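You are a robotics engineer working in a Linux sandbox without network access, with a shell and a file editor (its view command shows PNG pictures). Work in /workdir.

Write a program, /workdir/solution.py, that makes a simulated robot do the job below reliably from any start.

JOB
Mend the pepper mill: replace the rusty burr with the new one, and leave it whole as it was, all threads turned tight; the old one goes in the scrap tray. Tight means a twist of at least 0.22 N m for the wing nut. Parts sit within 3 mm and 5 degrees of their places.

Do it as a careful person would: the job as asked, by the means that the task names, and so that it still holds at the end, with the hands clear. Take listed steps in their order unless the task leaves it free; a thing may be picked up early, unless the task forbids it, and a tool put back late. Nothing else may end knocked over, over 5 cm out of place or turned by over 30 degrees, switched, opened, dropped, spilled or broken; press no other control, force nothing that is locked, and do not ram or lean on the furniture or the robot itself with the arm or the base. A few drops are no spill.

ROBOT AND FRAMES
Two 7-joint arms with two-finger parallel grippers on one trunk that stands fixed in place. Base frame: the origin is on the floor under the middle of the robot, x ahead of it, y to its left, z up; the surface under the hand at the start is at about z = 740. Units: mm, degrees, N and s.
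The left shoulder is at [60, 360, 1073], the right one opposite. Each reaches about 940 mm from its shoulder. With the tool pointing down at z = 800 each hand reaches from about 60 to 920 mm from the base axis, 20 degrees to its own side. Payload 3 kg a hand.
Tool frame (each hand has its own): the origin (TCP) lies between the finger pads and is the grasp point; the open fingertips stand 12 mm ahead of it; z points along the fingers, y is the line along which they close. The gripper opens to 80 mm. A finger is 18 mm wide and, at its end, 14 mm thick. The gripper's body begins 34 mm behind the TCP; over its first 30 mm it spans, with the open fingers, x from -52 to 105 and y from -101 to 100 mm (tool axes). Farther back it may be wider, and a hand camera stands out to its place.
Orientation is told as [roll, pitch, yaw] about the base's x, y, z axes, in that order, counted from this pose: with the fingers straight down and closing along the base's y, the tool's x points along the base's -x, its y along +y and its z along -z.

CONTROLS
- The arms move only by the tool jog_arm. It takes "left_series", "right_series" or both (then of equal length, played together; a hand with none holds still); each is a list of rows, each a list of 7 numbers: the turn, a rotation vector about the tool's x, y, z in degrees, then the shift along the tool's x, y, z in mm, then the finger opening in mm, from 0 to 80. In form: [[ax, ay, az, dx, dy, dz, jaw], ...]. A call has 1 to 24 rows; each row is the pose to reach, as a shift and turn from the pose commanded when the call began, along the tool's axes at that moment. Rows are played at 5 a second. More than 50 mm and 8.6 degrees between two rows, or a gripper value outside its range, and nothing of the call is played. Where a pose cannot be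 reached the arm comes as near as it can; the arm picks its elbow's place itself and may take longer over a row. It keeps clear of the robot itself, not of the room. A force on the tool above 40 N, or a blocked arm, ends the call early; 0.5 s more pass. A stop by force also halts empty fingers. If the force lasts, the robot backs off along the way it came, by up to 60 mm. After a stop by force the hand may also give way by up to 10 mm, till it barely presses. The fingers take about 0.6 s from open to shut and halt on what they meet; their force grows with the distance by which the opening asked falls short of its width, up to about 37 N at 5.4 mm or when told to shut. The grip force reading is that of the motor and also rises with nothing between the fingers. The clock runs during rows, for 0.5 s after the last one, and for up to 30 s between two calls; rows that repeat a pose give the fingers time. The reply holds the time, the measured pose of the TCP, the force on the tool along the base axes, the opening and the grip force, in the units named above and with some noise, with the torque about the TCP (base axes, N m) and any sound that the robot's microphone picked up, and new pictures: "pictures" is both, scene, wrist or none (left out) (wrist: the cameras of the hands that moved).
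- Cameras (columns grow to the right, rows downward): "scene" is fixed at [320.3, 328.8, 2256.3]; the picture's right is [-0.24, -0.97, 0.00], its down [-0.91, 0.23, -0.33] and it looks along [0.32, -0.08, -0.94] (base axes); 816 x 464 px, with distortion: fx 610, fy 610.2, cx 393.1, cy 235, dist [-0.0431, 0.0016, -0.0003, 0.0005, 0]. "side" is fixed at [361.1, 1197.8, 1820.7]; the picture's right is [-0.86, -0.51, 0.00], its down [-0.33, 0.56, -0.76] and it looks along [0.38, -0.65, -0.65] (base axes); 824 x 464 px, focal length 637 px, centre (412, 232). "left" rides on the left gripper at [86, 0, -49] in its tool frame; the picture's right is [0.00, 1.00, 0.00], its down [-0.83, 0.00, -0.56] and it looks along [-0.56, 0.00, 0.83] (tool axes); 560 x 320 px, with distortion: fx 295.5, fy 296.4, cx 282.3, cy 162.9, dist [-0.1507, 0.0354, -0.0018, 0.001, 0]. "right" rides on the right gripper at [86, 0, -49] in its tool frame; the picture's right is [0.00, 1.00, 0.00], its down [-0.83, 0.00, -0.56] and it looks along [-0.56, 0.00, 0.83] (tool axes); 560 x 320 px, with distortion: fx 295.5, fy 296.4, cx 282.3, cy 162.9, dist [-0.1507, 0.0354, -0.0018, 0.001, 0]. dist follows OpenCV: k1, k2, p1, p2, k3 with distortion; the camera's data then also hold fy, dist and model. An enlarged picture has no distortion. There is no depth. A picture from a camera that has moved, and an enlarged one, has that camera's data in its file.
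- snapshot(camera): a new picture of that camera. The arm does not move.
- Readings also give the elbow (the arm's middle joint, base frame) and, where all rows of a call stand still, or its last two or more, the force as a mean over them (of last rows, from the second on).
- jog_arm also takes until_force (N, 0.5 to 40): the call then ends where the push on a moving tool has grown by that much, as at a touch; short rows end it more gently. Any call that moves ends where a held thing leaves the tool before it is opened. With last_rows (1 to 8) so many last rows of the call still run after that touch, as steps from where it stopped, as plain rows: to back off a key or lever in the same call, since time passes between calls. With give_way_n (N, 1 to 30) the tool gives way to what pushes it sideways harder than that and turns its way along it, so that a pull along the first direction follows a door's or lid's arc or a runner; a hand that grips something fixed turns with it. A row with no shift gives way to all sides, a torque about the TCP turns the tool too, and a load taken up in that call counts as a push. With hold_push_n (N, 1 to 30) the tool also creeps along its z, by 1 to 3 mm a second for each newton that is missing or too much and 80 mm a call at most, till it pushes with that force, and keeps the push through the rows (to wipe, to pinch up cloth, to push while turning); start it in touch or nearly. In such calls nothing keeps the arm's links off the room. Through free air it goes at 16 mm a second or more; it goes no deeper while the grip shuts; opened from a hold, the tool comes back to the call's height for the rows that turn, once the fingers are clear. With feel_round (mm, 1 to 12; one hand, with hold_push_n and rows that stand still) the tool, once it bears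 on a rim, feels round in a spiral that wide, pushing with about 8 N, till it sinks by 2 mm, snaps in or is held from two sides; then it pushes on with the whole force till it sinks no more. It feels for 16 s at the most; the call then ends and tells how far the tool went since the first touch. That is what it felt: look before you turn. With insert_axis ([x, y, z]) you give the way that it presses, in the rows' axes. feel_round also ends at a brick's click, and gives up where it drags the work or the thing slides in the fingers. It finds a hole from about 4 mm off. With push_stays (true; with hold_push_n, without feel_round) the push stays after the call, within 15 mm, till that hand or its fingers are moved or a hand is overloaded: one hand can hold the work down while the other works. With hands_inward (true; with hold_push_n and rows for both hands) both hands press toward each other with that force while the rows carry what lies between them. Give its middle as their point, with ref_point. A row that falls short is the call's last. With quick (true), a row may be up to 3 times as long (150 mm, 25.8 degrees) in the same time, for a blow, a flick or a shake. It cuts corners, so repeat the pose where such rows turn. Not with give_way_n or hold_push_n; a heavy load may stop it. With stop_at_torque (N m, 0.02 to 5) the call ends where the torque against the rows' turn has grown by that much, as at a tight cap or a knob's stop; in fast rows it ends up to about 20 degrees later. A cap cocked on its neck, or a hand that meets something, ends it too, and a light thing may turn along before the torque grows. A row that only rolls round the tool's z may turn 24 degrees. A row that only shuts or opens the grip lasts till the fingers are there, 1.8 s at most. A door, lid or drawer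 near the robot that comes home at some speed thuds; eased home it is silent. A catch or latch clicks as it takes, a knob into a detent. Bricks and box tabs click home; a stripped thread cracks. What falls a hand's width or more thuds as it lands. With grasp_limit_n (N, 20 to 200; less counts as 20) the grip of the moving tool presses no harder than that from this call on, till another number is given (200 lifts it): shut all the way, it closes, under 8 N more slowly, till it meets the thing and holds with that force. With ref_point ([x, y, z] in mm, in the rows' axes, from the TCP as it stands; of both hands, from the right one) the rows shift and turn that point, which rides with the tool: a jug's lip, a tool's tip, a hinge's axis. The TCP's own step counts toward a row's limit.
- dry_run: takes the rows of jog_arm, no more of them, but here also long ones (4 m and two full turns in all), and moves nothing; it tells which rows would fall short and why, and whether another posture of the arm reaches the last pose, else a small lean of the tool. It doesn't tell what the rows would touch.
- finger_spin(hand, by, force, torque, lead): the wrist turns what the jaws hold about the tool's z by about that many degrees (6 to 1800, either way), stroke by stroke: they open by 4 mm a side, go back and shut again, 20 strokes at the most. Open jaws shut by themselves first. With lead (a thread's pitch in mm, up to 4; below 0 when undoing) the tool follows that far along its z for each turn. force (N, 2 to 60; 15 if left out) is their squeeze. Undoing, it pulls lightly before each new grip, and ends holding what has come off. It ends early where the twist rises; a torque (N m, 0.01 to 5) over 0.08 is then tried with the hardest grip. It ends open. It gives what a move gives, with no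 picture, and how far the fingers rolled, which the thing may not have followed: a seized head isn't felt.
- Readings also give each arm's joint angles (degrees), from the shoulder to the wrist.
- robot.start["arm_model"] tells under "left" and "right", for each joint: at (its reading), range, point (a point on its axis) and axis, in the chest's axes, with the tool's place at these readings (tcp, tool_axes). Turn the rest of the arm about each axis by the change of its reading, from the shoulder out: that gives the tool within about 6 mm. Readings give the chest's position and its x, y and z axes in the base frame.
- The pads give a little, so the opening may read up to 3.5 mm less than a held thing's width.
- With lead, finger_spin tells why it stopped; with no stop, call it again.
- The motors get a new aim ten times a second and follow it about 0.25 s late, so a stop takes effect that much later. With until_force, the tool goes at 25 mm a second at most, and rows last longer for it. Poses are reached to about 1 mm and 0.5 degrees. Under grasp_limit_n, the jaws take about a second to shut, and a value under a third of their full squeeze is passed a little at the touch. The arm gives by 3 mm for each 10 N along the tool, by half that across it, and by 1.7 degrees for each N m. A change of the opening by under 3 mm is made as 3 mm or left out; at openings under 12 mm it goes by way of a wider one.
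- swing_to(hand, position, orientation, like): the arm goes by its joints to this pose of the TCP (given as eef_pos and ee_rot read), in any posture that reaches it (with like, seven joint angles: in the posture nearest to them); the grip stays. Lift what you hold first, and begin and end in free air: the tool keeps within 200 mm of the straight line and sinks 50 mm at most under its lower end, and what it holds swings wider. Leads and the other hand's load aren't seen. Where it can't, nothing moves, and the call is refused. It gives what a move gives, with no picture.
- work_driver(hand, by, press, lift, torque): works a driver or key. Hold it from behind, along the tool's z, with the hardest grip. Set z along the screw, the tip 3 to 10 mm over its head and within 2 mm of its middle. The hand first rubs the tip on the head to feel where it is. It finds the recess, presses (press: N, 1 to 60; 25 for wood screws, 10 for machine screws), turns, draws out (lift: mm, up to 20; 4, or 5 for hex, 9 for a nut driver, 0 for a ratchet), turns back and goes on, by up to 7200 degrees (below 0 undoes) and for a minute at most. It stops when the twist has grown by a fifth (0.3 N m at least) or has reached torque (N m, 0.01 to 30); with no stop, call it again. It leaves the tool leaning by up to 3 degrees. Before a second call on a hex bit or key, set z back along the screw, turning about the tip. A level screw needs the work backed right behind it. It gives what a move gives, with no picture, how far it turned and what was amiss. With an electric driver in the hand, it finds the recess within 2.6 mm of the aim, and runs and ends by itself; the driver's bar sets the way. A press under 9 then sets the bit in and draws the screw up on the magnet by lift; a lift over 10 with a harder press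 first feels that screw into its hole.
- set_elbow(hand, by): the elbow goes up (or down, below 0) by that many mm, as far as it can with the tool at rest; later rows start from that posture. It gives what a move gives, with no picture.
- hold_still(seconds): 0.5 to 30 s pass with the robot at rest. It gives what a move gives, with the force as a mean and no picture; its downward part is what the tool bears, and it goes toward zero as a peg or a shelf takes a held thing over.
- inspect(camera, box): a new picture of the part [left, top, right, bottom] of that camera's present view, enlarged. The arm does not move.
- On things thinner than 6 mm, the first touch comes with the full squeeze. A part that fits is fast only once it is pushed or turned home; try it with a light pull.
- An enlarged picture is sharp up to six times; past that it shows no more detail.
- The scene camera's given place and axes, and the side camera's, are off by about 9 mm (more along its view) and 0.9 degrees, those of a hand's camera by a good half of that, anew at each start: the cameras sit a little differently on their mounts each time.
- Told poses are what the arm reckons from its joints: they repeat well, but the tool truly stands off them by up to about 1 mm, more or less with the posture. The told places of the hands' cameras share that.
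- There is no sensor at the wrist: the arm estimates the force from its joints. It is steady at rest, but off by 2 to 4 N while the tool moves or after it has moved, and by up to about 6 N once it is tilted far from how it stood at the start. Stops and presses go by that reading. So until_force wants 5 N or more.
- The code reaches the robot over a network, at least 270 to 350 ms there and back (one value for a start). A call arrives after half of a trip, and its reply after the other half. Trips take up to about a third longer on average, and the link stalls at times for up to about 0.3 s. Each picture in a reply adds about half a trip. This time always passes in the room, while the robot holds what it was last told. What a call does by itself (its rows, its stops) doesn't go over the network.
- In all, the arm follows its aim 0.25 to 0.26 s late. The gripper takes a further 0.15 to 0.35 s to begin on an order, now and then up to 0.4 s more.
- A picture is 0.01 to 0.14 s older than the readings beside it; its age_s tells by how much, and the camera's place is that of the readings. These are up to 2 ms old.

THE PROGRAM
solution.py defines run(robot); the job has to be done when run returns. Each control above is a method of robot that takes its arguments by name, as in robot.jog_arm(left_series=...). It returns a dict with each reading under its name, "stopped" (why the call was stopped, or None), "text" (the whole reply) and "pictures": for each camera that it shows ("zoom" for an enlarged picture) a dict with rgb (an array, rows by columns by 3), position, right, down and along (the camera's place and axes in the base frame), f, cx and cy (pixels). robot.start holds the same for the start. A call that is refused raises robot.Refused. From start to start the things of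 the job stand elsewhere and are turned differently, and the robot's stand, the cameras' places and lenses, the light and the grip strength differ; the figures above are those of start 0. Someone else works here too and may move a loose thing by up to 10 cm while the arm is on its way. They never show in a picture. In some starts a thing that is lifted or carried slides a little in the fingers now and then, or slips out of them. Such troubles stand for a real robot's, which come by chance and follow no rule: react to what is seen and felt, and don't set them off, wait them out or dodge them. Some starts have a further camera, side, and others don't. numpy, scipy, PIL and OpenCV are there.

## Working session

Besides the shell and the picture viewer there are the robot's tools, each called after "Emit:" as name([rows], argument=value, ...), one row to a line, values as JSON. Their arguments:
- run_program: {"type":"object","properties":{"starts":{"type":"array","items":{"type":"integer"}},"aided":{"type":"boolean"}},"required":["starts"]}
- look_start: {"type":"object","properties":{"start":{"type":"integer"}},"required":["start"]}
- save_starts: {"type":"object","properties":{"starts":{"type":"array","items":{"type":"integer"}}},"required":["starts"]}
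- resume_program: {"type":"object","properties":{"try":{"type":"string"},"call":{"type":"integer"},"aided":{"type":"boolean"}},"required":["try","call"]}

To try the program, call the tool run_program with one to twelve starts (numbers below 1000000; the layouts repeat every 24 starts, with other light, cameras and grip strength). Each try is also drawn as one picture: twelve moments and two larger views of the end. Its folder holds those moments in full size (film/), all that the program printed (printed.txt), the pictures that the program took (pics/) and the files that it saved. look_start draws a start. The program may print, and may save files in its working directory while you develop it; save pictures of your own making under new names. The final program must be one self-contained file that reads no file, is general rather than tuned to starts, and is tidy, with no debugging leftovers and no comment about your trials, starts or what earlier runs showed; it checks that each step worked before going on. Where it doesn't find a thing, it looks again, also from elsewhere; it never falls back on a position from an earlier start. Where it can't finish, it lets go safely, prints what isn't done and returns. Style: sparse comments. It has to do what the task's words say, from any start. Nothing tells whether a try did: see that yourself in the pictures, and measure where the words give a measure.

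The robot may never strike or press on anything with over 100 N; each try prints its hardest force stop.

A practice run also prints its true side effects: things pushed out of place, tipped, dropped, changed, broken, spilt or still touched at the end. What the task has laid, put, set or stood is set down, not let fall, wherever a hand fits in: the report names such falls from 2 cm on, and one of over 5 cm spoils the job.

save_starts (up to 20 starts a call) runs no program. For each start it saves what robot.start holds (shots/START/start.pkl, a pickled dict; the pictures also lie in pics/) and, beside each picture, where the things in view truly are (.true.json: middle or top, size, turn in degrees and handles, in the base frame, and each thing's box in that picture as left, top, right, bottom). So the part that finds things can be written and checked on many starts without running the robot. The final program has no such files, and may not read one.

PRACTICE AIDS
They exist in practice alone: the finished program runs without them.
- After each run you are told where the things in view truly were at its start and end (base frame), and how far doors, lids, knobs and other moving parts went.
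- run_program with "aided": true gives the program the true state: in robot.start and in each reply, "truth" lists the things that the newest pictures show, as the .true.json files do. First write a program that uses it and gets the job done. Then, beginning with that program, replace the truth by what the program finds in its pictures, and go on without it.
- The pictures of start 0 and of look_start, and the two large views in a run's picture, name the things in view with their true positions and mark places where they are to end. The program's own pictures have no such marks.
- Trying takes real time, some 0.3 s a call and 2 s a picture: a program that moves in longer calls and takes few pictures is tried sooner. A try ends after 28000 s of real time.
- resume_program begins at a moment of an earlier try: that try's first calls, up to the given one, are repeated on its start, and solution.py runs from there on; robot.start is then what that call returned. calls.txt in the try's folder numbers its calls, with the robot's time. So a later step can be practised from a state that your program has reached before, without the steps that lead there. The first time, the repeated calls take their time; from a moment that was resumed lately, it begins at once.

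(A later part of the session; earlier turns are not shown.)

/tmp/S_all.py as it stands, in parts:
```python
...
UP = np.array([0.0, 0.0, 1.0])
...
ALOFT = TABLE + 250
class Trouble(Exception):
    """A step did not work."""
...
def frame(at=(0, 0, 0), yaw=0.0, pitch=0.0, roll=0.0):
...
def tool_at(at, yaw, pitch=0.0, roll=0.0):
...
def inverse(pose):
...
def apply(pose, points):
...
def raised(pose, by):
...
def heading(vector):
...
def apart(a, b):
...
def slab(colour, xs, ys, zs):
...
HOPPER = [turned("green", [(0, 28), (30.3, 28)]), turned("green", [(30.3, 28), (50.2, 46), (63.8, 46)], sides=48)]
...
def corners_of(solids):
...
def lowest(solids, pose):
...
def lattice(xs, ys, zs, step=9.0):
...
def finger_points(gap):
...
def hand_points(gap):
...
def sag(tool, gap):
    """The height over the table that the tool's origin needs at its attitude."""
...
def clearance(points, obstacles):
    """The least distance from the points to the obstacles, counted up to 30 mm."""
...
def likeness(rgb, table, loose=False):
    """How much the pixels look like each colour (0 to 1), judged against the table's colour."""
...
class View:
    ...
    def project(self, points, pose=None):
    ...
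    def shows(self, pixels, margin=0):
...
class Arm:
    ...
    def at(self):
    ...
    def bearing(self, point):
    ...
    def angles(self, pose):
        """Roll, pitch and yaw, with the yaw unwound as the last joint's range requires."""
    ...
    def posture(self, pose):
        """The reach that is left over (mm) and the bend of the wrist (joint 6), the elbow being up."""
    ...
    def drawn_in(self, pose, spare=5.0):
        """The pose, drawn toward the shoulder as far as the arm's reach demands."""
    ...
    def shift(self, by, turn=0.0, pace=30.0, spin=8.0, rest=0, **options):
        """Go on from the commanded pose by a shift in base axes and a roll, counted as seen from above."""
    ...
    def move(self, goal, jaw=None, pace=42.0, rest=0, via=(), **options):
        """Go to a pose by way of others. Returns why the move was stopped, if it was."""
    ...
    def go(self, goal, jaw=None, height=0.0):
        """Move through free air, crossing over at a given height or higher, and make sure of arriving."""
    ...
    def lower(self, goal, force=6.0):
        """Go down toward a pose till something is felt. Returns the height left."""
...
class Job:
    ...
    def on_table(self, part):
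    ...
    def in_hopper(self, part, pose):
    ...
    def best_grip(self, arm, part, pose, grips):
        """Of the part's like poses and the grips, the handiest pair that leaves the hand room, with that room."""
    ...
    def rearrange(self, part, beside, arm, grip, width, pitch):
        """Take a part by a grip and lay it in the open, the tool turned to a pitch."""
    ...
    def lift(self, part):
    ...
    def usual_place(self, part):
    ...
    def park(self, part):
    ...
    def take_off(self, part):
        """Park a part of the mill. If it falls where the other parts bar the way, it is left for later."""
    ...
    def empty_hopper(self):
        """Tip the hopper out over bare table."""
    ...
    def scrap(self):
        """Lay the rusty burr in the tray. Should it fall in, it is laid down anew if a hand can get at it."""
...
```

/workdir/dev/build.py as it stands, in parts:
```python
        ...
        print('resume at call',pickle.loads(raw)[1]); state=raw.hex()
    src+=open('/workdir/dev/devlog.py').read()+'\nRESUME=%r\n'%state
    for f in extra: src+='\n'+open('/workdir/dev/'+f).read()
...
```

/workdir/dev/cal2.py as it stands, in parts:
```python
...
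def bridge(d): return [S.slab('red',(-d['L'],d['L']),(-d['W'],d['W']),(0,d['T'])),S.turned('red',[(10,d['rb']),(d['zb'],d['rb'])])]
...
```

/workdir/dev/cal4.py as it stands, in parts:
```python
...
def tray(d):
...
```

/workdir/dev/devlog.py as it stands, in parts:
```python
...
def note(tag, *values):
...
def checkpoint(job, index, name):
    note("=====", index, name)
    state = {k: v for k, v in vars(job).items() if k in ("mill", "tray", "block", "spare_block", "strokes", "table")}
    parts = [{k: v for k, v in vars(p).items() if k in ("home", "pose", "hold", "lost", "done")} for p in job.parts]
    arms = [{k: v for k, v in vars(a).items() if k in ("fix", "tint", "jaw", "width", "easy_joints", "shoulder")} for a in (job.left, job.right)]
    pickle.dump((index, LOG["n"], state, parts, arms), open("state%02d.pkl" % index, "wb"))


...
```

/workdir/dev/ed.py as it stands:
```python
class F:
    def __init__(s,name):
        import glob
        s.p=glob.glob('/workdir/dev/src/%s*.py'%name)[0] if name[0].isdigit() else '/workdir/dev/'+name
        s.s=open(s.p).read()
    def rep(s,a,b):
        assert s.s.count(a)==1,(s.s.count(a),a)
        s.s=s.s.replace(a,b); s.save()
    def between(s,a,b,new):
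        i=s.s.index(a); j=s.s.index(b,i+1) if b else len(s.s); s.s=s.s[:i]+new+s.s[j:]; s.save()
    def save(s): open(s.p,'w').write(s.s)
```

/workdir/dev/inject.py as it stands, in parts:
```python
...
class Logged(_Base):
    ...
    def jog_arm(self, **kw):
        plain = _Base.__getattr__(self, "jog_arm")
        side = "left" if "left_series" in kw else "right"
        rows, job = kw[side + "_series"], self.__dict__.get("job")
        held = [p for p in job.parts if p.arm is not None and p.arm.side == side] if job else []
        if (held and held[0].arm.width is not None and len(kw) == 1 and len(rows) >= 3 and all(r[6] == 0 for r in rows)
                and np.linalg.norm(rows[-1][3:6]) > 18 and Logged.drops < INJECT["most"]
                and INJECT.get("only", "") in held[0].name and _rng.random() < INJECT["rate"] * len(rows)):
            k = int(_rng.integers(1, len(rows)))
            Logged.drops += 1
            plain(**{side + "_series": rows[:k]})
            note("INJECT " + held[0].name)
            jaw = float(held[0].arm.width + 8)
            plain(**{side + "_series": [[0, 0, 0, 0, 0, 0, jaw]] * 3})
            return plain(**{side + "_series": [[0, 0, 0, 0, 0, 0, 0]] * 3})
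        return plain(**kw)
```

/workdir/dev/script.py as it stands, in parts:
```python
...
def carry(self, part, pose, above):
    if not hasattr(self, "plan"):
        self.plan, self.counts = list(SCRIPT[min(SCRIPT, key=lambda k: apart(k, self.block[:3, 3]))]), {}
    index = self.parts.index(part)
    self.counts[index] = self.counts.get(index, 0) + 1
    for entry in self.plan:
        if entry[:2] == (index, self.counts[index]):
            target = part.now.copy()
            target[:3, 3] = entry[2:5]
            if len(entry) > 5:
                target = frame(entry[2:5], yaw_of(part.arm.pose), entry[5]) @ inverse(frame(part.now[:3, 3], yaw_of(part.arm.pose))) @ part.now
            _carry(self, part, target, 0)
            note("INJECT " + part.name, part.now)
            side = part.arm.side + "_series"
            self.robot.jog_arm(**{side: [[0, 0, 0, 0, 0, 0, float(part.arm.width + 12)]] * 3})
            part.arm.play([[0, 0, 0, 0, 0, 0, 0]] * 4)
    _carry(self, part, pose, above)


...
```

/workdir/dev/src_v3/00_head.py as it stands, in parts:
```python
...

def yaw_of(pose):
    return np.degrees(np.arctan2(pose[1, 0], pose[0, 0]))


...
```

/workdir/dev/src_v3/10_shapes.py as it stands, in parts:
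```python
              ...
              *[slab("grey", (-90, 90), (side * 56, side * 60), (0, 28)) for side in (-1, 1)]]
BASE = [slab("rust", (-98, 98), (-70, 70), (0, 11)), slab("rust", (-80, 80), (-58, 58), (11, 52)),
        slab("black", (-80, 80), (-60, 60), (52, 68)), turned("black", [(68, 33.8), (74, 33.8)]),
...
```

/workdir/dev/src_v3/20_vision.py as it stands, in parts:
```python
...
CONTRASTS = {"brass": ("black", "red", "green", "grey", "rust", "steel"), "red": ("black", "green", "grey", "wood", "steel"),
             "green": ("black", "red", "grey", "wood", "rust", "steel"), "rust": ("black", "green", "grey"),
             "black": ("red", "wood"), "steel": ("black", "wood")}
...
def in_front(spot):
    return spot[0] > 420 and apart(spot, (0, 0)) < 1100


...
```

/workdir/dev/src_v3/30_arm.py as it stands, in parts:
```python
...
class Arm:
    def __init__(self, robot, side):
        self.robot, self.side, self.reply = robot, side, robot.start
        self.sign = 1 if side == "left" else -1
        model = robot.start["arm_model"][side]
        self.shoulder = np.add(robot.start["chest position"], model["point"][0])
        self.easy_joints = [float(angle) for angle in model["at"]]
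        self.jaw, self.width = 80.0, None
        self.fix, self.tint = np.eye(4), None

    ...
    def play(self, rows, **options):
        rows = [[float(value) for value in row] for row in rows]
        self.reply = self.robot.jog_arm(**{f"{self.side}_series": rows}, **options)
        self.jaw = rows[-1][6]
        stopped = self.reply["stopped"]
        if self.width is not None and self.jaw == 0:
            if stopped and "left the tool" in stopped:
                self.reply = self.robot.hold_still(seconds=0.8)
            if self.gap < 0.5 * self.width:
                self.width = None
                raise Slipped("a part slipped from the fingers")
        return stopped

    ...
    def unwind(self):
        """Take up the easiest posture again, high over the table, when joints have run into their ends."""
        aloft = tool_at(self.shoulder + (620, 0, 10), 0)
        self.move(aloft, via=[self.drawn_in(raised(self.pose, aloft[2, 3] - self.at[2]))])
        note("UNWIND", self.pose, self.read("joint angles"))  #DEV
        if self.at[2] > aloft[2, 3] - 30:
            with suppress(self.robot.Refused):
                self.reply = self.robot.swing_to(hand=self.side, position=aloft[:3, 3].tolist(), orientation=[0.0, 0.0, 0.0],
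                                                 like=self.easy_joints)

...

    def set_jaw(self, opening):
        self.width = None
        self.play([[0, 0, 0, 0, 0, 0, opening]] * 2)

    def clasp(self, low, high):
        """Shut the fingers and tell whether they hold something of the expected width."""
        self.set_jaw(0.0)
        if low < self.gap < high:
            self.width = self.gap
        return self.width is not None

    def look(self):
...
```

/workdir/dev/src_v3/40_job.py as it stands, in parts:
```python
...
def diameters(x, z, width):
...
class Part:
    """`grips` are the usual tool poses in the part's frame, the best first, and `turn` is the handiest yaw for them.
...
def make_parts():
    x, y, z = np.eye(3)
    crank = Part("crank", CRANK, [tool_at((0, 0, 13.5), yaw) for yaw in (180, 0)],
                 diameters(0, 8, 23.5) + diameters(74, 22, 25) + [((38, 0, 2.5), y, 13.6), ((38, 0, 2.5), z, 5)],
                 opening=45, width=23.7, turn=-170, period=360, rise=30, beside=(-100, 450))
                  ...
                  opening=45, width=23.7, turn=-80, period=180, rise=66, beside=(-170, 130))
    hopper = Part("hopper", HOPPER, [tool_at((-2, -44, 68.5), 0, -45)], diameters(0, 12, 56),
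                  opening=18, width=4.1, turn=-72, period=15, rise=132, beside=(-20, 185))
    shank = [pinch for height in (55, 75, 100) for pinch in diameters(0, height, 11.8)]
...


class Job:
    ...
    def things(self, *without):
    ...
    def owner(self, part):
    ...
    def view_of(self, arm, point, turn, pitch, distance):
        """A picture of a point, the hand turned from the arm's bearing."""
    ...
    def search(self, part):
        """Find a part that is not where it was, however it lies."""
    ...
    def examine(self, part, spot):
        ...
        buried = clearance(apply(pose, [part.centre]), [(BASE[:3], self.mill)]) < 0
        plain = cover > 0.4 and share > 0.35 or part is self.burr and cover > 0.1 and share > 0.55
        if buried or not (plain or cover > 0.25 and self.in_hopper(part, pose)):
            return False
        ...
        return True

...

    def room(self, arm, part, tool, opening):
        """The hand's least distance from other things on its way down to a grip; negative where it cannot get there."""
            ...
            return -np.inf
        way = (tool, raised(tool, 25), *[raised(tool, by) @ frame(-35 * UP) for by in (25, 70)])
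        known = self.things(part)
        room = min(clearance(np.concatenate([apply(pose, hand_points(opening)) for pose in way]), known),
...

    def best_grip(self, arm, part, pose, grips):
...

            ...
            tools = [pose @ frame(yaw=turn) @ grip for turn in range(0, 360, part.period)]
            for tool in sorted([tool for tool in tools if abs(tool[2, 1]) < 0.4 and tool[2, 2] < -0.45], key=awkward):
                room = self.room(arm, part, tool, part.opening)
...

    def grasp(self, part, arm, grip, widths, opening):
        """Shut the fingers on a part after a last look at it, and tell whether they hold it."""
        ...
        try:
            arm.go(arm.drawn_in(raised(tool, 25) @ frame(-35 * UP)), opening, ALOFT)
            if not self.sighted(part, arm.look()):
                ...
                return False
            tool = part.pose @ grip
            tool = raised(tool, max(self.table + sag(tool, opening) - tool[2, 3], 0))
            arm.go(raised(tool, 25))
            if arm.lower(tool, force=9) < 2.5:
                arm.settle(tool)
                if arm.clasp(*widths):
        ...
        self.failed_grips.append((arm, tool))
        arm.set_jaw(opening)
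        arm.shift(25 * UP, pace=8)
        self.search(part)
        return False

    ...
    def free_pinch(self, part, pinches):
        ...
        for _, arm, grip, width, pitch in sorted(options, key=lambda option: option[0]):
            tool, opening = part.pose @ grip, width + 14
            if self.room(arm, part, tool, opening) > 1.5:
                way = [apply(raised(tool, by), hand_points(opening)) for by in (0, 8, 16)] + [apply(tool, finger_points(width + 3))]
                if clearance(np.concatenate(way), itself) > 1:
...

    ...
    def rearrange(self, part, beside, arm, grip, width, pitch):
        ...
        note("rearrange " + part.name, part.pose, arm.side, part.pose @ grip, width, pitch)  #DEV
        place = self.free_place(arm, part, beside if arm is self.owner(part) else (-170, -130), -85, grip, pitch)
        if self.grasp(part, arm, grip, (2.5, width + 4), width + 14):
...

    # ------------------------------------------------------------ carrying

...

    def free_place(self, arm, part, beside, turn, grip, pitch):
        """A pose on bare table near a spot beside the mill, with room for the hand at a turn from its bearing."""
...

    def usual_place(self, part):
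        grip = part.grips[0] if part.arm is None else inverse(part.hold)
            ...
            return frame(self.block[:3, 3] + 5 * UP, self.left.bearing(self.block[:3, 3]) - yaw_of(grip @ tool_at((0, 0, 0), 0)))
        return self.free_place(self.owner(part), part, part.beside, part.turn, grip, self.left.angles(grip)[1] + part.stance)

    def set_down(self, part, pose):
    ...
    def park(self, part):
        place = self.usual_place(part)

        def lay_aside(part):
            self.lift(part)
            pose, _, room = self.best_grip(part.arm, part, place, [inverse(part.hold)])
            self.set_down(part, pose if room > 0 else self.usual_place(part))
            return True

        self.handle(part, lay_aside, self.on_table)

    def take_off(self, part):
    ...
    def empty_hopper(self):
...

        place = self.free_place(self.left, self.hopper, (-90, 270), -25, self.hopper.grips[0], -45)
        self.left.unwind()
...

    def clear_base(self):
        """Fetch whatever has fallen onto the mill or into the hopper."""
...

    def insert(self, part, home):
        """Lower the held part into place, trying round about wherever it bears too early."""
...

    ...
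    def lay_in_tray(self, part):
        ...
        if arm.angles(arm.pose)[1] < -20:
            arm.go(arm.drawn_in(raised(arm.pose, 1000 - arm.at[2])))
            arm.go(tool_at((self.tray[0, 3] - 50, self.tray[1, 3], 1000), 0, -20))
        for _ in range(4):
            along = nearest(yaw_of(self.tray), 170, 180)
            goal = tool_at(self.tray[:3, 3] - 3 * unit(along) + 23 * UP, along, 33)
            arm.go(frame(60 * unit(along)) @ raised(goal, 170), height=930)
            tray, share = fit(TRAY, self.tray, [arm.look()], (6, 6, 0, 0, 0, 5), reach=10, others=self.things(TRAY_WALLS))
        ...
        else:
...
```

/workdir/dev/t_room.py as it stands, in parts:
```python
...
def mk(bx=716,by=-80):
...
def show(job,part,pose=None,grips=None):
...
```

View /workdir/start0/pics/000_scene.png

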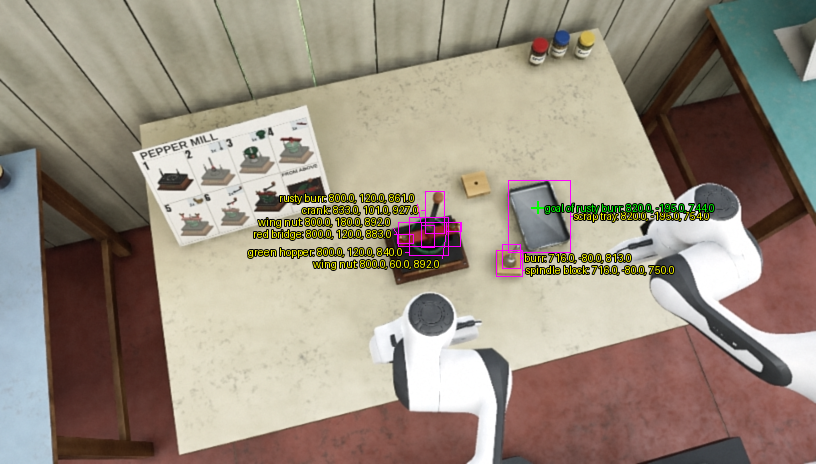

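```bash
cd /workdir && cat > /tmp/e1.py <<'EOF'
import sys; sys.path.insert(0,'/workdir/dev')
from ed import F
f=F('00')
f.rep('''def yaw_of(pose):''','''def backed(tool, by=35.0):
    return tool @ frame(-by * UP)


def yaw_of(pose):''')
f=F('10')
f.rep('slab("rust", (-80, 80), (-58, 58), (11, 52))','slab("brass", (-80, 80), (-58, 58), (11, 52))')
f=F('20')
f.rep('"green": ("black", "red", "grey", "wood", "rust", "steel")','"green": ("black", "red", "grey", "wood", "rust", "steel", "brass")')
f.rep('return spot[0] > 420 and apart(spot, (0, 0)) < 1100','return 420 < spot[0] < 1050 and abs(spot[1]) < 740')
f=F('30')
f.rep('self.jaw, self.width = 80.0, None','self.jaw, self.holding = 80.0, False')
f.rep('if self.width is not None and self.jaw == 0:','if self.holding and self.jaw == 0:')
f.rep('''            if self.gap < 0.5 * self.width:
                self.width = None
''','''            if self.gap < 1.5:
                self.holding = False
''')
f.rep('''        self.move(aloft, via=[self.drawn_in(raised(self.pose, aloft[2, 3] - self.at[2]))])
''','''        self.move(self.drawn_in(raised(self.pose, aloft[2, 3] - self.at[2])))
        if self.at[2] > ALOFT - 10:
            self.move(aloft)
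''')
f.rep('''    def set_jaw(self, opening):
        self.width = None
''','''    def back_off(self):
        self.shift(-35 * self.pose[:3, 2], pace=8)
        self.shift(25 * UP)

    def set_jaw(self, opening):
        self.holding = False
''')
f.rep('''        if low < self.gap < high:
            self.width = self.gap
        return self.width is not None
''','''        self.holding = low < self.gap < high
        return self.holding
''')
f=F('40')
f.rep('''    hopper = Part("hopper", HOPPER, [tool_at((-2, -44, 68.5), 0, -45)], diameters(0, 12, 56),
                  opening=18, width=4.1,''','''    hopper = Part("hopper", HOPPER, [frame((0, -42, 63.8), roll=20) @ tool_at((-1, -4.5, -6), 0, -45)], diameters(0, 12, 56),
                  opening=24, width=7.0,''')
f.rep('''        plain = cover > 0.4 and share > 0.35 or part is self.burr and cover > 0.1 and share > 0.55
''','''        plain = cover > 0.1 and share > 0.25 and cover + share > 0.58
''')
f.rep('''        way = (tool, raised(tool, 25), *[raised(tool, by) @ frame(-35 * UP) for by in (25, 70)])
''','''        way = (tool, *[raised(backed(tool), by) for by in (0, 25, 70)])
''')
f.rep('if abs(tool[2, 1]) < 0.4 and tool[2, 2] < -0.45]','if abs(tool[2, 1]) < 0.55 and tool[2, 2] < -0.45]')
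f.rep('arm.go(arm.drawn_in(raised(tool, 25) @ frame(-35 * UP)), opening, ALOFT)','arm.go(arm.drawn_in(raised(backed(tool), 25)), opening, ALOFT)')
f.rep('''            arm.go(raised(tool, 25))
            if arm.lower(tool, force=9) < 2.5:
''','''            arm.go(backed(tool))
            if arm.lower(tool, force=9) < -2.5 * tool[2, 2] + 0.5:
''')
f.rep('''        arm.set_jaw(opening)
        arm.shift(25 * UP, pace=8)
        self.search(part)
''','''        arm.set_jaw(opening)
        arm.back_off()
        self.search(part)
''')
f.rep('way = [apply(raised(tool, by), hand_points(opening)) for by in (0, 8, 16)] + [apply(tool, finger_points(width + 3))]',
      'way = [apply(backed(tool, by), hand_points(opening)) for by in (0, 15, 35)] + [apply(tool, finger_points(width + 3))]')
f.between('        place = self.free_place(arm, part, beside if arm is self.owner(part)','    # ------------------------------------------------------------ carrying','''        place = self.free_place(arm, part, beside if arm is self.owner(part) else (-170, -130), (-85, -25, 35, 95), grip, pitch)
        if self.grasp(part, arm, grip, (2.5, width + 4), width + 17):
            arm.shift(25 * UP, pace=8)
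            try:
                self.set_down(part, place)
            except Blocked:
                arm.shift(30 * UP, pace=8)
                self.set_down(part, part.pose)
            self.search(part)

''')
f.rep('''        arm.shift(25 * UP, pace=8)
        arm.go(arm.drawn_in(arm.pose @ frame(-35 * UP)))
''','''        arm.back_off()
''')
f.between('    def free_place(self','    def usual_place','''    def free_place(self, arm, part, beside, turns, grip, pitch):
        """A pose on bare table near a spot beside the mill, with room for the hand at one of the turns from its bearing."""
        wish, known, corners = self.mill[:3, 3] + (*beside, 0), self.things(part), corners_of(part.solids)
        spots = [spot for spot in wish + lattice((-240, 240), (-240, 240), (0, 0), 20)
                 if all(480 < apart(spot, hand.shoulder) < 725 for hand in (arm, self.owner(part)))]
        for stand in ((0, 15, 430), (-60, 15, 480), (60, 15, 480)):
            view = self.view_of(arm, wish, *stand)
            bare = likeness(cv2.medianBlur(view.rgb, 5), view.table)["table"] > 0.4
            for spot, turn in product(sorted(spots, key=lambda spot: apart(spot, wish)), turns):
                pose = tool_at((0, 0, 0), arm.bearing(spot) + turn * arm.sign, *pitch) @ inverse(grip)
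                low, high = apply(pose, corners).min(axis=0), apply(pose, corners).max(axis=0)
                offset = spot - np.append((low + high)[:2] / 2, low[2])
                pose, ground = frame(offset) @ pose, offset + lattice(*zip(low[:2] - 25, high[:2] + 25), (low[2], low[2]), 6)
                pixels, tool = view.project(ground), self.grounded(pose @ grip, part.opening)
                if (view.shows(pixels).all() and bare[tuple(pixels.astype(int).T[::-1])].mean() > 0.97
                        and clearance(ground + 5 * UP, known) > 10 and self.room(arm, part, tool, part.opening) > 12):
                    note("place for " + part.name, pose)  #DEV
                    return pose
        raise Trouble(f"there is no room for the {part.name}")

''')
EOF
python /tmp/e1.py; grep -n "\.width\|pitch" dev/src/40_job.py
```

```text
28:        self.opening, self.width, self.turn, self.period = opening, width, turn, period
97:    def view_of(self, arm, point, turn, pitch, distance):
101:            pose = arm.aimed_at(point, arm.bearing(point) + turn * arm.sign, pitch, distance + more)
256:        views = [self.view_of(arm, spot, turn, pitch, np.clip(4 * length, 190, 340)) for turn, pitch in ((70, 0), (0, 15), (-80, 0))]
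335:        """The usual grip as (arm, grip, width, the tool's pitch with the part upright), if there is room for it."""
339:        return (arm, grip, part.width, arm.angles(grip)[1]) if threaded or room > -1 else None
351:            elif self.grasp(part, *plan[:2], (part.width - 2.5, part.width + 2.5), part.opening):
366:        """Ways to pinch a part and lay it down nearer to its stance, as (cost, grip, width, the tool's last pitch)."""
367:        pitches = np.arange(-60, 61, 4)
368:        ups = np.array([tool_at((0, 0, 0), 0, pitch)[2, :3] for pitch in pitches])
369:        sags = np.array([sag(tool_at((0, 0, 0), 0, pitch), 40) for pitch in pitches])
375:            for pitch in pitches:
376:                attitude = frame(spot, heading(across) - 90, roll=np.degrees(np.arcsin(across[2]))) @ tool_at((0, 0, 0), 0, pitch)
387:                    costs = (np.maximum(abs(tilts - part.stance), 8) + heights + ups @ weight + 0.1 * abs(pitches)
389:                    cost = (costs.min() + 0.1 * abs(pitch) + 60 * abs(across[2]) - 1.5 * min(9 - abs(x), 12 - z, 6)
391:                    plans.append((cost, inverse(hold), width, pitches[costs.argmin()]))
398:        for _, arm, grip, width, pitch in sorted(options, key=lambda option: option[0]):
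403:                    return arm, grip, width, pitch
419:    def rearrange(self, part, beside, arm, grip, width, pitch):
420:        """Take a part by a grip and lay it in the open, the tool turned to a pitch."""
421:        note("rearrange " + part.name, part.pose, arm.side, part.pose @ grip, width, pitch)  #DEV
422:        place = self.free_place(arm, part, beside if arm is self.owner(part) else (-170, -130), (-85, -25, 35, 95), grip, pitch)
444:            swings = [arm.pose @ frame(slide * UP, pitch=pitch) @ part.hold for pitch in range(-90, 91, 6) for slide in (0, 6)]
471:    def free_place(self, arm, part, beside, turns, grip, pitch):
480:                pose = tool_at((0, 0, 0), arm.bearing(spot) + turn * arm.sign, *pitch) @ inverse(grip)
674:        self.left.width = None
695:                arm.width, self.strokes = arm.gap, max(self.strokes, stroke)
```

```bash
cd /workdir && cat > /tmp/e2.py <<'EOF'
import sys; sys.path.insert(0,'/workdir/dev')
from ed import F
f=F('40')
f.rep('opening=24, width=7.0, turn=-72','opening=24, width=7.0, turn=-90')
f.rep('''"""The usual grip as (arm, grip, width, the tool's pitch with the part upright), if there is room for it."""''','''"""The usual grip as (arm, grip, width, how the part is to lie), if there is room for it."""''')
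f.rep('return (arm, grip, part.width, arm.angles(grip)[1]) if threaded','return (arm, grip, part.width, frame(pitch=part.stance)) if threaded')
f.rep('''as (cost, grip, width, the tool's last pitch)."""''','''as (cost, grip, width, how it is to lie)."""''')
f.rep('''        ups = np.array([tool_at((0, 0, 0), 0, pitch)[2, :3] for pitch in pitches])
        sags = np.array([sag(tool_at((0, 0, 0), 0, pitch), 40) for pitch in pitches])
''','''        leans = np.array([tool_at((0, 0, 0), 0, pitch) for pitch in pitches])
        ups, sags = leans[:, 2, :3], np.array([sag(lean, 40) for lean in leans])
''')
f.rep('''            for pitch in pitches:
                attitude = frame(spot, heading(across) - 90, roll=np.degrees(np.arcsin(across[2]))) @ tool_at((0, 0, 0), 0, pitch)
''','''            for pitch, lean in zip(pitches, leans):
                attitude = frame(spot, heading(across) - 90, roll=np.degrees(np.arcsin(across[2]))) @ lean
''')
f.rep('plans.append((cost, inverse(hold), width, pitches[costs.argmin()]))','plans.append((cost, inverse(hold), width, leans[costs.argmin()] @ hold))')
f.rep('for _, arm, grip, width, pitch in sorted(options','for _, arm, grip, width, lie in sorted(options')
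f.rep('tool, opening = part.pose @ grip, width + 14','tool, opening = part.pose @ grip, width + 16')
f.rep('return arm, grip, width, pitch','return arm, grip, width, lie')
f.rep('''    def rearrange(self, part, beside, arm, grip, width, pitch):
        """Take a part by a grip and lay it in the open, the tool turned to a pitch."""
        note("rearrange " + part.name, part.pose, arm.side, part.pose @ grip, width, pitch)  #DEV
        place = self.free_place(arm, part, beside if arm is self.owner(part) else (-170, -130), (-85, -25, 35, 95), grip, pitch)
        if self.grasp(part, arm, grip, (2.5, width + 4), width + 17):''','''    def rearrange(self, part, beside, arm, grip, width, lie):
        """Take a part by a grip and lay it in the open; it goes back where it lay if that fails."""
        note("rearrange " + part.name, part.pose, arm.side, part.pose @ grip, width, lie @ grip)  #DEV
        place = self.free_place(arm, part, beside if arm is self.owner(part) else (-170, -130), (-85, -25, 35, 95), grip, lie)
        if self.grasp(part, arm, grip, (2.5, width + 4), width + 16):''')
f.rep('def free_place(self, arm, part, beside, turns, grip, pitch):','def free_place(self, arm, part, beside, turns, grip, lie):')
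f.rep('pose = tool_at((0, 0, 0), arm.bearing(spot) + turn * arm.sign, *pitch) @ inverse(grip)','pose = frame(yaw=arm.bearing(spot) + turn * arm.sign - arm.angles(lie @ grip)[2]) @ lie')
f.rep('return self.free_place(self.owner(part), part, part.beside, part.turn, grip, self.left.angles(grip)[1] + part.stance)',
      'turns = [part.turn + more for more in (0, 30, -30, 90)]\n        return self.free_place(self.owner(part), part, part.beside, turns, grip, frame(pitch=part.stance))')
f.rep('self.free_place(self.left, self.hopper, (-90, 270), -25, self.hopper.grips[0], -45)','self.free_place(self.left, self.hopper, (-90, 270), [-45], self.hopper.grips[0], np.eye(4))')
f.rep('self.left.width = None','self.left.holding = False')
f.rep('arm.width, self.strokes = arm.gap, max(self.strokes, stroke)','arm.holding, self.strokes = True, max(self.strokes, stroke)')
f.rep('''    def room(self, arm, part, tool, opening):''','''    def grounded(self, tool, opening):
        """The tool pose, raised as far as the table demands."""
        return raised(tool, max(self.table + sag(tool, opening) - tool[2, 3], 0))

    def room(self, arm, part, tool, opening):''')
f.rep('''            tool = part.pose @ grip
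            tool = raised(tool, max(self.table + sag(tool, opening) - tool[2, 3], 0))
''','''            tool = self.grounded(part.pose @ grip, opening)
''')
f.rep('''        place = self.usual_place(part)

        def lay_aside(part):
            self.lift(part)
            pose, _, room = self.best_grip(part.arm, part, place, [inverse(part.hold)])
            self.set_down(part, pose if room > 0 else self.usual_place(part))
            return True

''','''        def lay_aside(part):
            self.lift(part)
            pose, _, room = self.best_grip(part.arm, part, places.pop(), [inverse(part.hold)]) if places else (None, None, 0)
            self.set_down(part, pose if room > 0 else self.usual_place(part))
            return True

        places = [self.usual_place(part)]
''')
f.between('    def clear_base(self):','    def insert(self','''    def fetch_strays(self):
        for part in self.covers:
            if not self.on_table(part):
                with suppress(OutOfReach):
                    self.search(part)
                if part in self.nuts and (part.lost or self.in_hopper(part, part.pose)):
                    part.pose, part.lost = self.empty_hopper(), True
            if not self.on_table(part):
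                self.park(part)

    def clear_base(self):
        """Fetch whatever has fallen onto the mill or into the hopper. The burr comes out first if it bars the way."""
        try:
            self.fetch_strays()
        except OutOfReach:
            self.scrap()
            self.take_off(self.burr)
            self.fetch_strays()

''')
f.rep('''            arm.go(arm.drawn_in(raised(arm.pose, 1000 - arm.at[2])))
            arm.go(tool_at((self.tray[0, 3] - 50, self.tray[1, 3], 1000), 0, -20))
''','''            arm.go(tool_at((self.tray[0, 3] - 50, self.tray[1, 3], self.table + 235), 0, -20), height=self.table + 235)
''')
f.rep('height=930)','height=self.table + 190)')
g=F('inject.py')
g.rep('held[0].arm.width is not None','held[0].arm.holding'); g.rep('held[0].arm.width + 8','held[0].arm.gap + 8')
g=F('script.py'); g.rep('part.arm.width + 12','part.arm.gap + 14')
g=F('devlog.py'); g.rep('"jaw", "width",','"jaw", "holding",')
EOF
python /tmp/e2.py; python dev/build.py; cat dev/t_mask.py dev/t_room.py
```

```text
1715 lines
import sys; sys.path.insert(0,'/workdir/dev')
from over import *
from t_room import mk
def known_at(run,n,without):
    sts=[pickle.load(open(f,'rb')) for f in sorted(glob.glob(run+'/state*.pkl'))]
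    st=max([s for s in sts if s[1]<=n],key=lambda s:s[1])
    job=mk(); vars(job).update(st[2])
    for p,d in zip(job.parts,st[3]): vars(p).update(d)
    return job
if __name__=='__main__':
    run=glob.glob('/workdir/runs/'+sys.argv[1]+'*')[0]; k=int(sys.argv[2]); ims=[]
    for n in map(int,sys.argv[3:]):
        n=max(m for m in pics(run) if m<=n)
        job=known_at(run,n,k); part=job.parts[k]; v,_=getview(run,n)
        mask,vis=S.colour_mask(v,part.solids,job.things(part),0)
        im=v.rgb.astype(np.uint8).copy(); o=im.copy(); o[~vis]//=3; o[mask]=(255,0,255)
        cv2.putText(im,str(n),(3,14),0,0.5,(255,255,0),1); ims+=[im,o]
    sheet(ims,'/tmp/m1.png',4 if len(ims)>4 else 2)
import sys,pickle,time; sys.path.insert(0,'/workdir/dev')
from viz import *; S=lib()
import numpy as np
S.note=lambda *a:None
class R:
    start=pickle.load(open('/workdir/shots/0/start.pkl','rb'))
    class Refused(Exception): pass
def mk(bx=716,by=-80):
    job=S.Job(R())
    job.mill=S.frame((800,120,740),-90); job.tray=S.frame((820,-195,740),0); job.block=S.frame((bx,by,740),10)
    places = ((0, 171), (-60, 142), (60, 142), (0, 132), (0, 68), (0, 53), (0, 53))
    for part,(x,z) in zip(job.parts,places):
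        part.home=job.mill@S.frame((x,0,z)); part.pose=part.home
    job.crank.home=job.crank.pose=S.frame(job.crank.home[:3,3],-30)
    job.burr.pose=S.raised(job.block,5)
    return job
def show(job,part,pose=None,grips=None):
    arm=job.owner(part); t=time.time()
    p,g,room=job.best_grip(arm,part,part.pose if pose is None else pose,grips or part.grips)
    tool=p@g
    print('%-11s room %6.1f tool'%(part.name,room),tool[:3,3].round(1),arm.angles(tool).round(0),np.round(arm.posture(tool)),'%.2fs'%(time.time()-t))
    return p,g
if __name__=='__main__':
    job=mk()
    park={0:(700,570),1:(640,470),2:(640,390),3:(630,250),4:(780,340)}
    for i,part in enumerate(job.parts[:5]):
        if part in job.nuts:
            for yaw in range(0,180,30):
                part.pose=S.frame(part.home[:3,3],yaw); show(job,part,grips=[S.raised(part.grips[0],2.7)]); show(job,part)
        p,g=show(job,part)
        arm=job.left
        spot=np.array([*park[i],740.])
        pose=S.tool_at((0,0,0),arm.bearing(spot)+part.turn,arm.angles(g)[1])@S.inverse(g)
        pose=S.frame(spot-pose[:3,3])@pose; part.pose=pose
        print('  parked',S.tilt_of(pose)); show(job,part)
    show(job,job.rusty); job.rusty.pose=S.frame((890,-195,757),0,-97)
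    for bx,by in ((716,-80),(636,64),(788,-80),(636,-80),(660,20),(700,-30),(650,64)):
        job.block=S.frame((bx,by,740),10); job.burr.pose=S.raised(job.block,5)
        p,g=show(job,job.burr)
        print('   at mill:',end=' '); show(job,job.burr,job.burr.home,[g])
    for g in job.burr.grips: show(job,job.burr,job.burr.home,[g])
    job.burr.pose=job.burr.home
    for part in (job.hopper,job.bridge,job.crank):
        show(job,part,part.home); part.pose=part.home
    job=mk(); 
    for p,xy in zip(job.parts[:5],park.values()): p.pose=S.frame((*xy,740),-90)
    for bx,by in ((716,-80),(636,64),(788,-80),(636,-80),(660,20),(700,-30),(650,64),(637,-27),(680,64),(640,30)):
        job.block=S.frame((bx,by,740),10); job.burr.pose=S.raised(job.block,5); print(bx,by,end=' ');show(job,job.rusty)
```

```bash
cd /workdir && cat > /tmp/t1.py <<'EOF'
import sys; sys.path.insert(0,'/workdir/dev')
from t_room import *
job=mk()
for p,xy in zip(job.parts[:4],[(700,570),(640,470),(640,390),(630,250)]): p.pose=S.frame((*xy,740),-90)
h=job.hopper; arm=job.left
for x in (-3,-2,-1,0):
  for pitch in (-45,-48):
    g=S.frame((0,-42,63.8),roll=20)@S.tool_at((x,-4.5,-6),0,pitch)
    print('x',x,'pitch',pitch,'palm-hopper',round(S.clearance(S.apply(g,S.HAND),[(S.HOPPER,np.eye(4))]),1),end=' ')
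    for yaw in (-120,-105,-90,-75,-60):
        tool=S.frame(h.home[:3,3],yaw)@g
        pts=S.apply(tool,S.hand_points(24))
        print('| %d: room %.1f burr %.1f base %.1f j6 %.0f'%(yaw,job.room(arm,h,tool,24),S.clearance(pts,[(job.rusty.solids,job.rusty.pose)]),S.clearance(pts,[(S.BASE,job.mill)]),arm.posture(tool)[1]),end=' ')
    print()
show(job,h)
# lying hopper all around
for yaw in range(0,360,30):
    pose=S.frame((700,330,0),yaw,70); pose=S.raised(pose,740-S.lowest(S.HOPPER,pose)); h.pose=pose
    job.bridge.pose=S.frame((560,100,740),-90); job.nuts[1].pose=S.frame((560,560,740))
    print(yaw,end=' '); show(job,h)
EOF
python /tmp/t1.py
```

```text
x -3 pitch -45 palm-hopper 8.2 | -120: room -2.6 burr 6.6 base -2.6 j6 57 | -105: room 2.4 burr 6.6 base 2.4 j6 31 | -90: room 5.4 burr 6.6 base 5.4 j6 9 | -75: room 6.6 burr 6.6 base 7.5 j6 -6 | -60: room 6.6 burr 6.6 base 6.9 j6 -15 
x -3 pitch -48 palm-hopper 7.7 | -120: room -1.9 burr 6.5 base -1.9 j6 61 | -105: room 0.6 burr 6.5 base 0.6 j6 33 | -90: room 4.0 burr 6.5 base 4.0 j6 9 | -75: room 6.5 burr 6.5 base 6.6 j6 -8 | -60: room 6.4 burr 6.5 base 6.4 j6 -18 
x -2 pitch -45 palm-hopper 7.4 | -120: room -2.9 burr 6.2 base -2.9 j6 56 | -105: room 2.4 burr 6.2 base 2.4 j6 31 | -90: room 6.2 burr 6.2 base 6.3 j6 9 | -75: room 6.2 burr 6.2 base 8.5 j6 -6 | -60: room 6.2 burr 6.2 base 7.9 j6 -15 
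x -2 pitch -48 palm-hopper 7.3 | -120: room -2.9 burr 6.2 base -2.9 j6 60 | -105: room 1.5 burr 6.1 base 1.5 j6 33 | -90: room 4.9 burr 6.2 base 4.9 j6 9 | -75: room 6.1 burr 6.1 base 7.6 j6 -8 | -60: room 6.2 burr 6.2 base 6.8 j6 -18 
x -1 pitch -45 palm-hopper 6.7 | -120: room -2.4 burr 5.9 base -2.4 j6 56 | -105: room 3.3 burr 5.9 base 3.3 j6 31 | -90: room 5.9 burr 5.9 base 7.1 j6 9 | -75: room 5.9 burr 5.9 base 9.5 j6 -6 | -60: room 5.9 burr 5.9 base 8.9 j6 -15 
x -1 pitch -48 palm-hopper 6.6 | -120: room -3.8 burr 5.8 base -3.8 j6 60 | -105: room 2.5 burr 5.9 base 2.5 j6 33 | -90: room 5.8 burr 5.8 base 5.8 j6 9 | -75: room 5.9 burr 5.9 base 8.5 j6 -8 | -60: room 5.8 burr 5.8 base 6.8 j6 -18 
x 0 pitch -45 palm-hopper 6.6 | -120: room -1.6 burr 5.2 base -1.6 j6 56 | -105: room 4.3 burr 5.3 base 4.3 j6 31 | -90: room 5.2 burr 5.2 base 8.0 j6 9 | -75: room 5.3 burr 5.3 base 10.4 j6 -6 | -60: room 5.2 burr 5.2 base 8.9 j6 -15 
x 0 pitch -48 palm-hopper 5.8 | -120: room -2.8 burr 5.6 base -2.8 j6 60 | -105: room 3.5 burr 5.6 base 3.5 j6 33 | -90: room 5.6 burr 5.6 base 5.9 j6 9 | -75: room 5.6 burr 5.6 base 8.9 j6 -8 | -60: room 5.6 burr 5.6 base 7.2 j6 -18 
hopper      room    5.9 tool [755.8 121.  864.6] [  27.  -42. -109.] [142.   9.] 0.02s
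0 hopper      room   21.0 tool [749.  287.6 797.2] [ -7.  21. -26.] [29. 81.] 0.02s
30 hopper      room   24.9 tool [763.6 317.8 797.2] [-7. 21.  4.] [25. 80.] 0.02s
60 hopper      room   30.0 tool [761.2 351.2 797.2] [-7. 21. 34.] [51. 68.] 0.02s
90 hopper      room   30.0 tool [742.4 379.  797.2] [-7. 21. 64.] [103.  49.] 0.02s
120 hopper      room   30.0 tool [711.8 397.9 786.5] [  7.  26. 104.] [131.  44.] 0.02s
150 hopper      room   30.0 tool [678.6 377.6 815.6] [-31.   5. 108.] [264. -13.] 0.02s
180 hopper      room   30.0 tool [647.1 374.2 786.5] [   7.   26. -196.] [270.  -5.] 0.02s
210 hopper      room   30.0 tool [632.1 341.8 786.5] [   7.   26. -166.] [295. -15.] 0.02s
240 hopper      room   30.0 tool [635.3 306.3 786.5] [   7.   26. -136.] [280.  -7.] 0.02s
270 hopper      room   14.3 tool [655.8 277.1 786.5] [   7.   26. -106.] [225.  16.] 0.02s
300 hopper      room   17.1 tool [687.8 266.4 797.2] [ -7.  21. -86.] [124.  54.] 0.02s
330 hopper      room   13.4 tool [721.2 268.8 797.2] [ -7.  21. -56.] [64. 71.] 0.02s
```

```bash
cd /workdir && cat > dev/script.txt <<'EOF'
{(716,-80): [(2,1,768,118,925)],
 (637,-27): [(2,2,832,112,925)],
 (681,-22): [(6,1,770,100,900)],
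 (662,-29): [(4,1,770,500,850,-115)],
 (751,-54): [(4,1,800,200,945)],
 (643,-37): [(4,1,760,450,800,-70)],
 (788,-58): [(4,2,790,170,945)],
 (788,-50): [],
 (666,15): [(2,1,722,118,860)],
 (700,-9): [(4,2,770,500,850,-115)]}
EOF
python dev/build.py +script.py
```

```text
1741 lines
```

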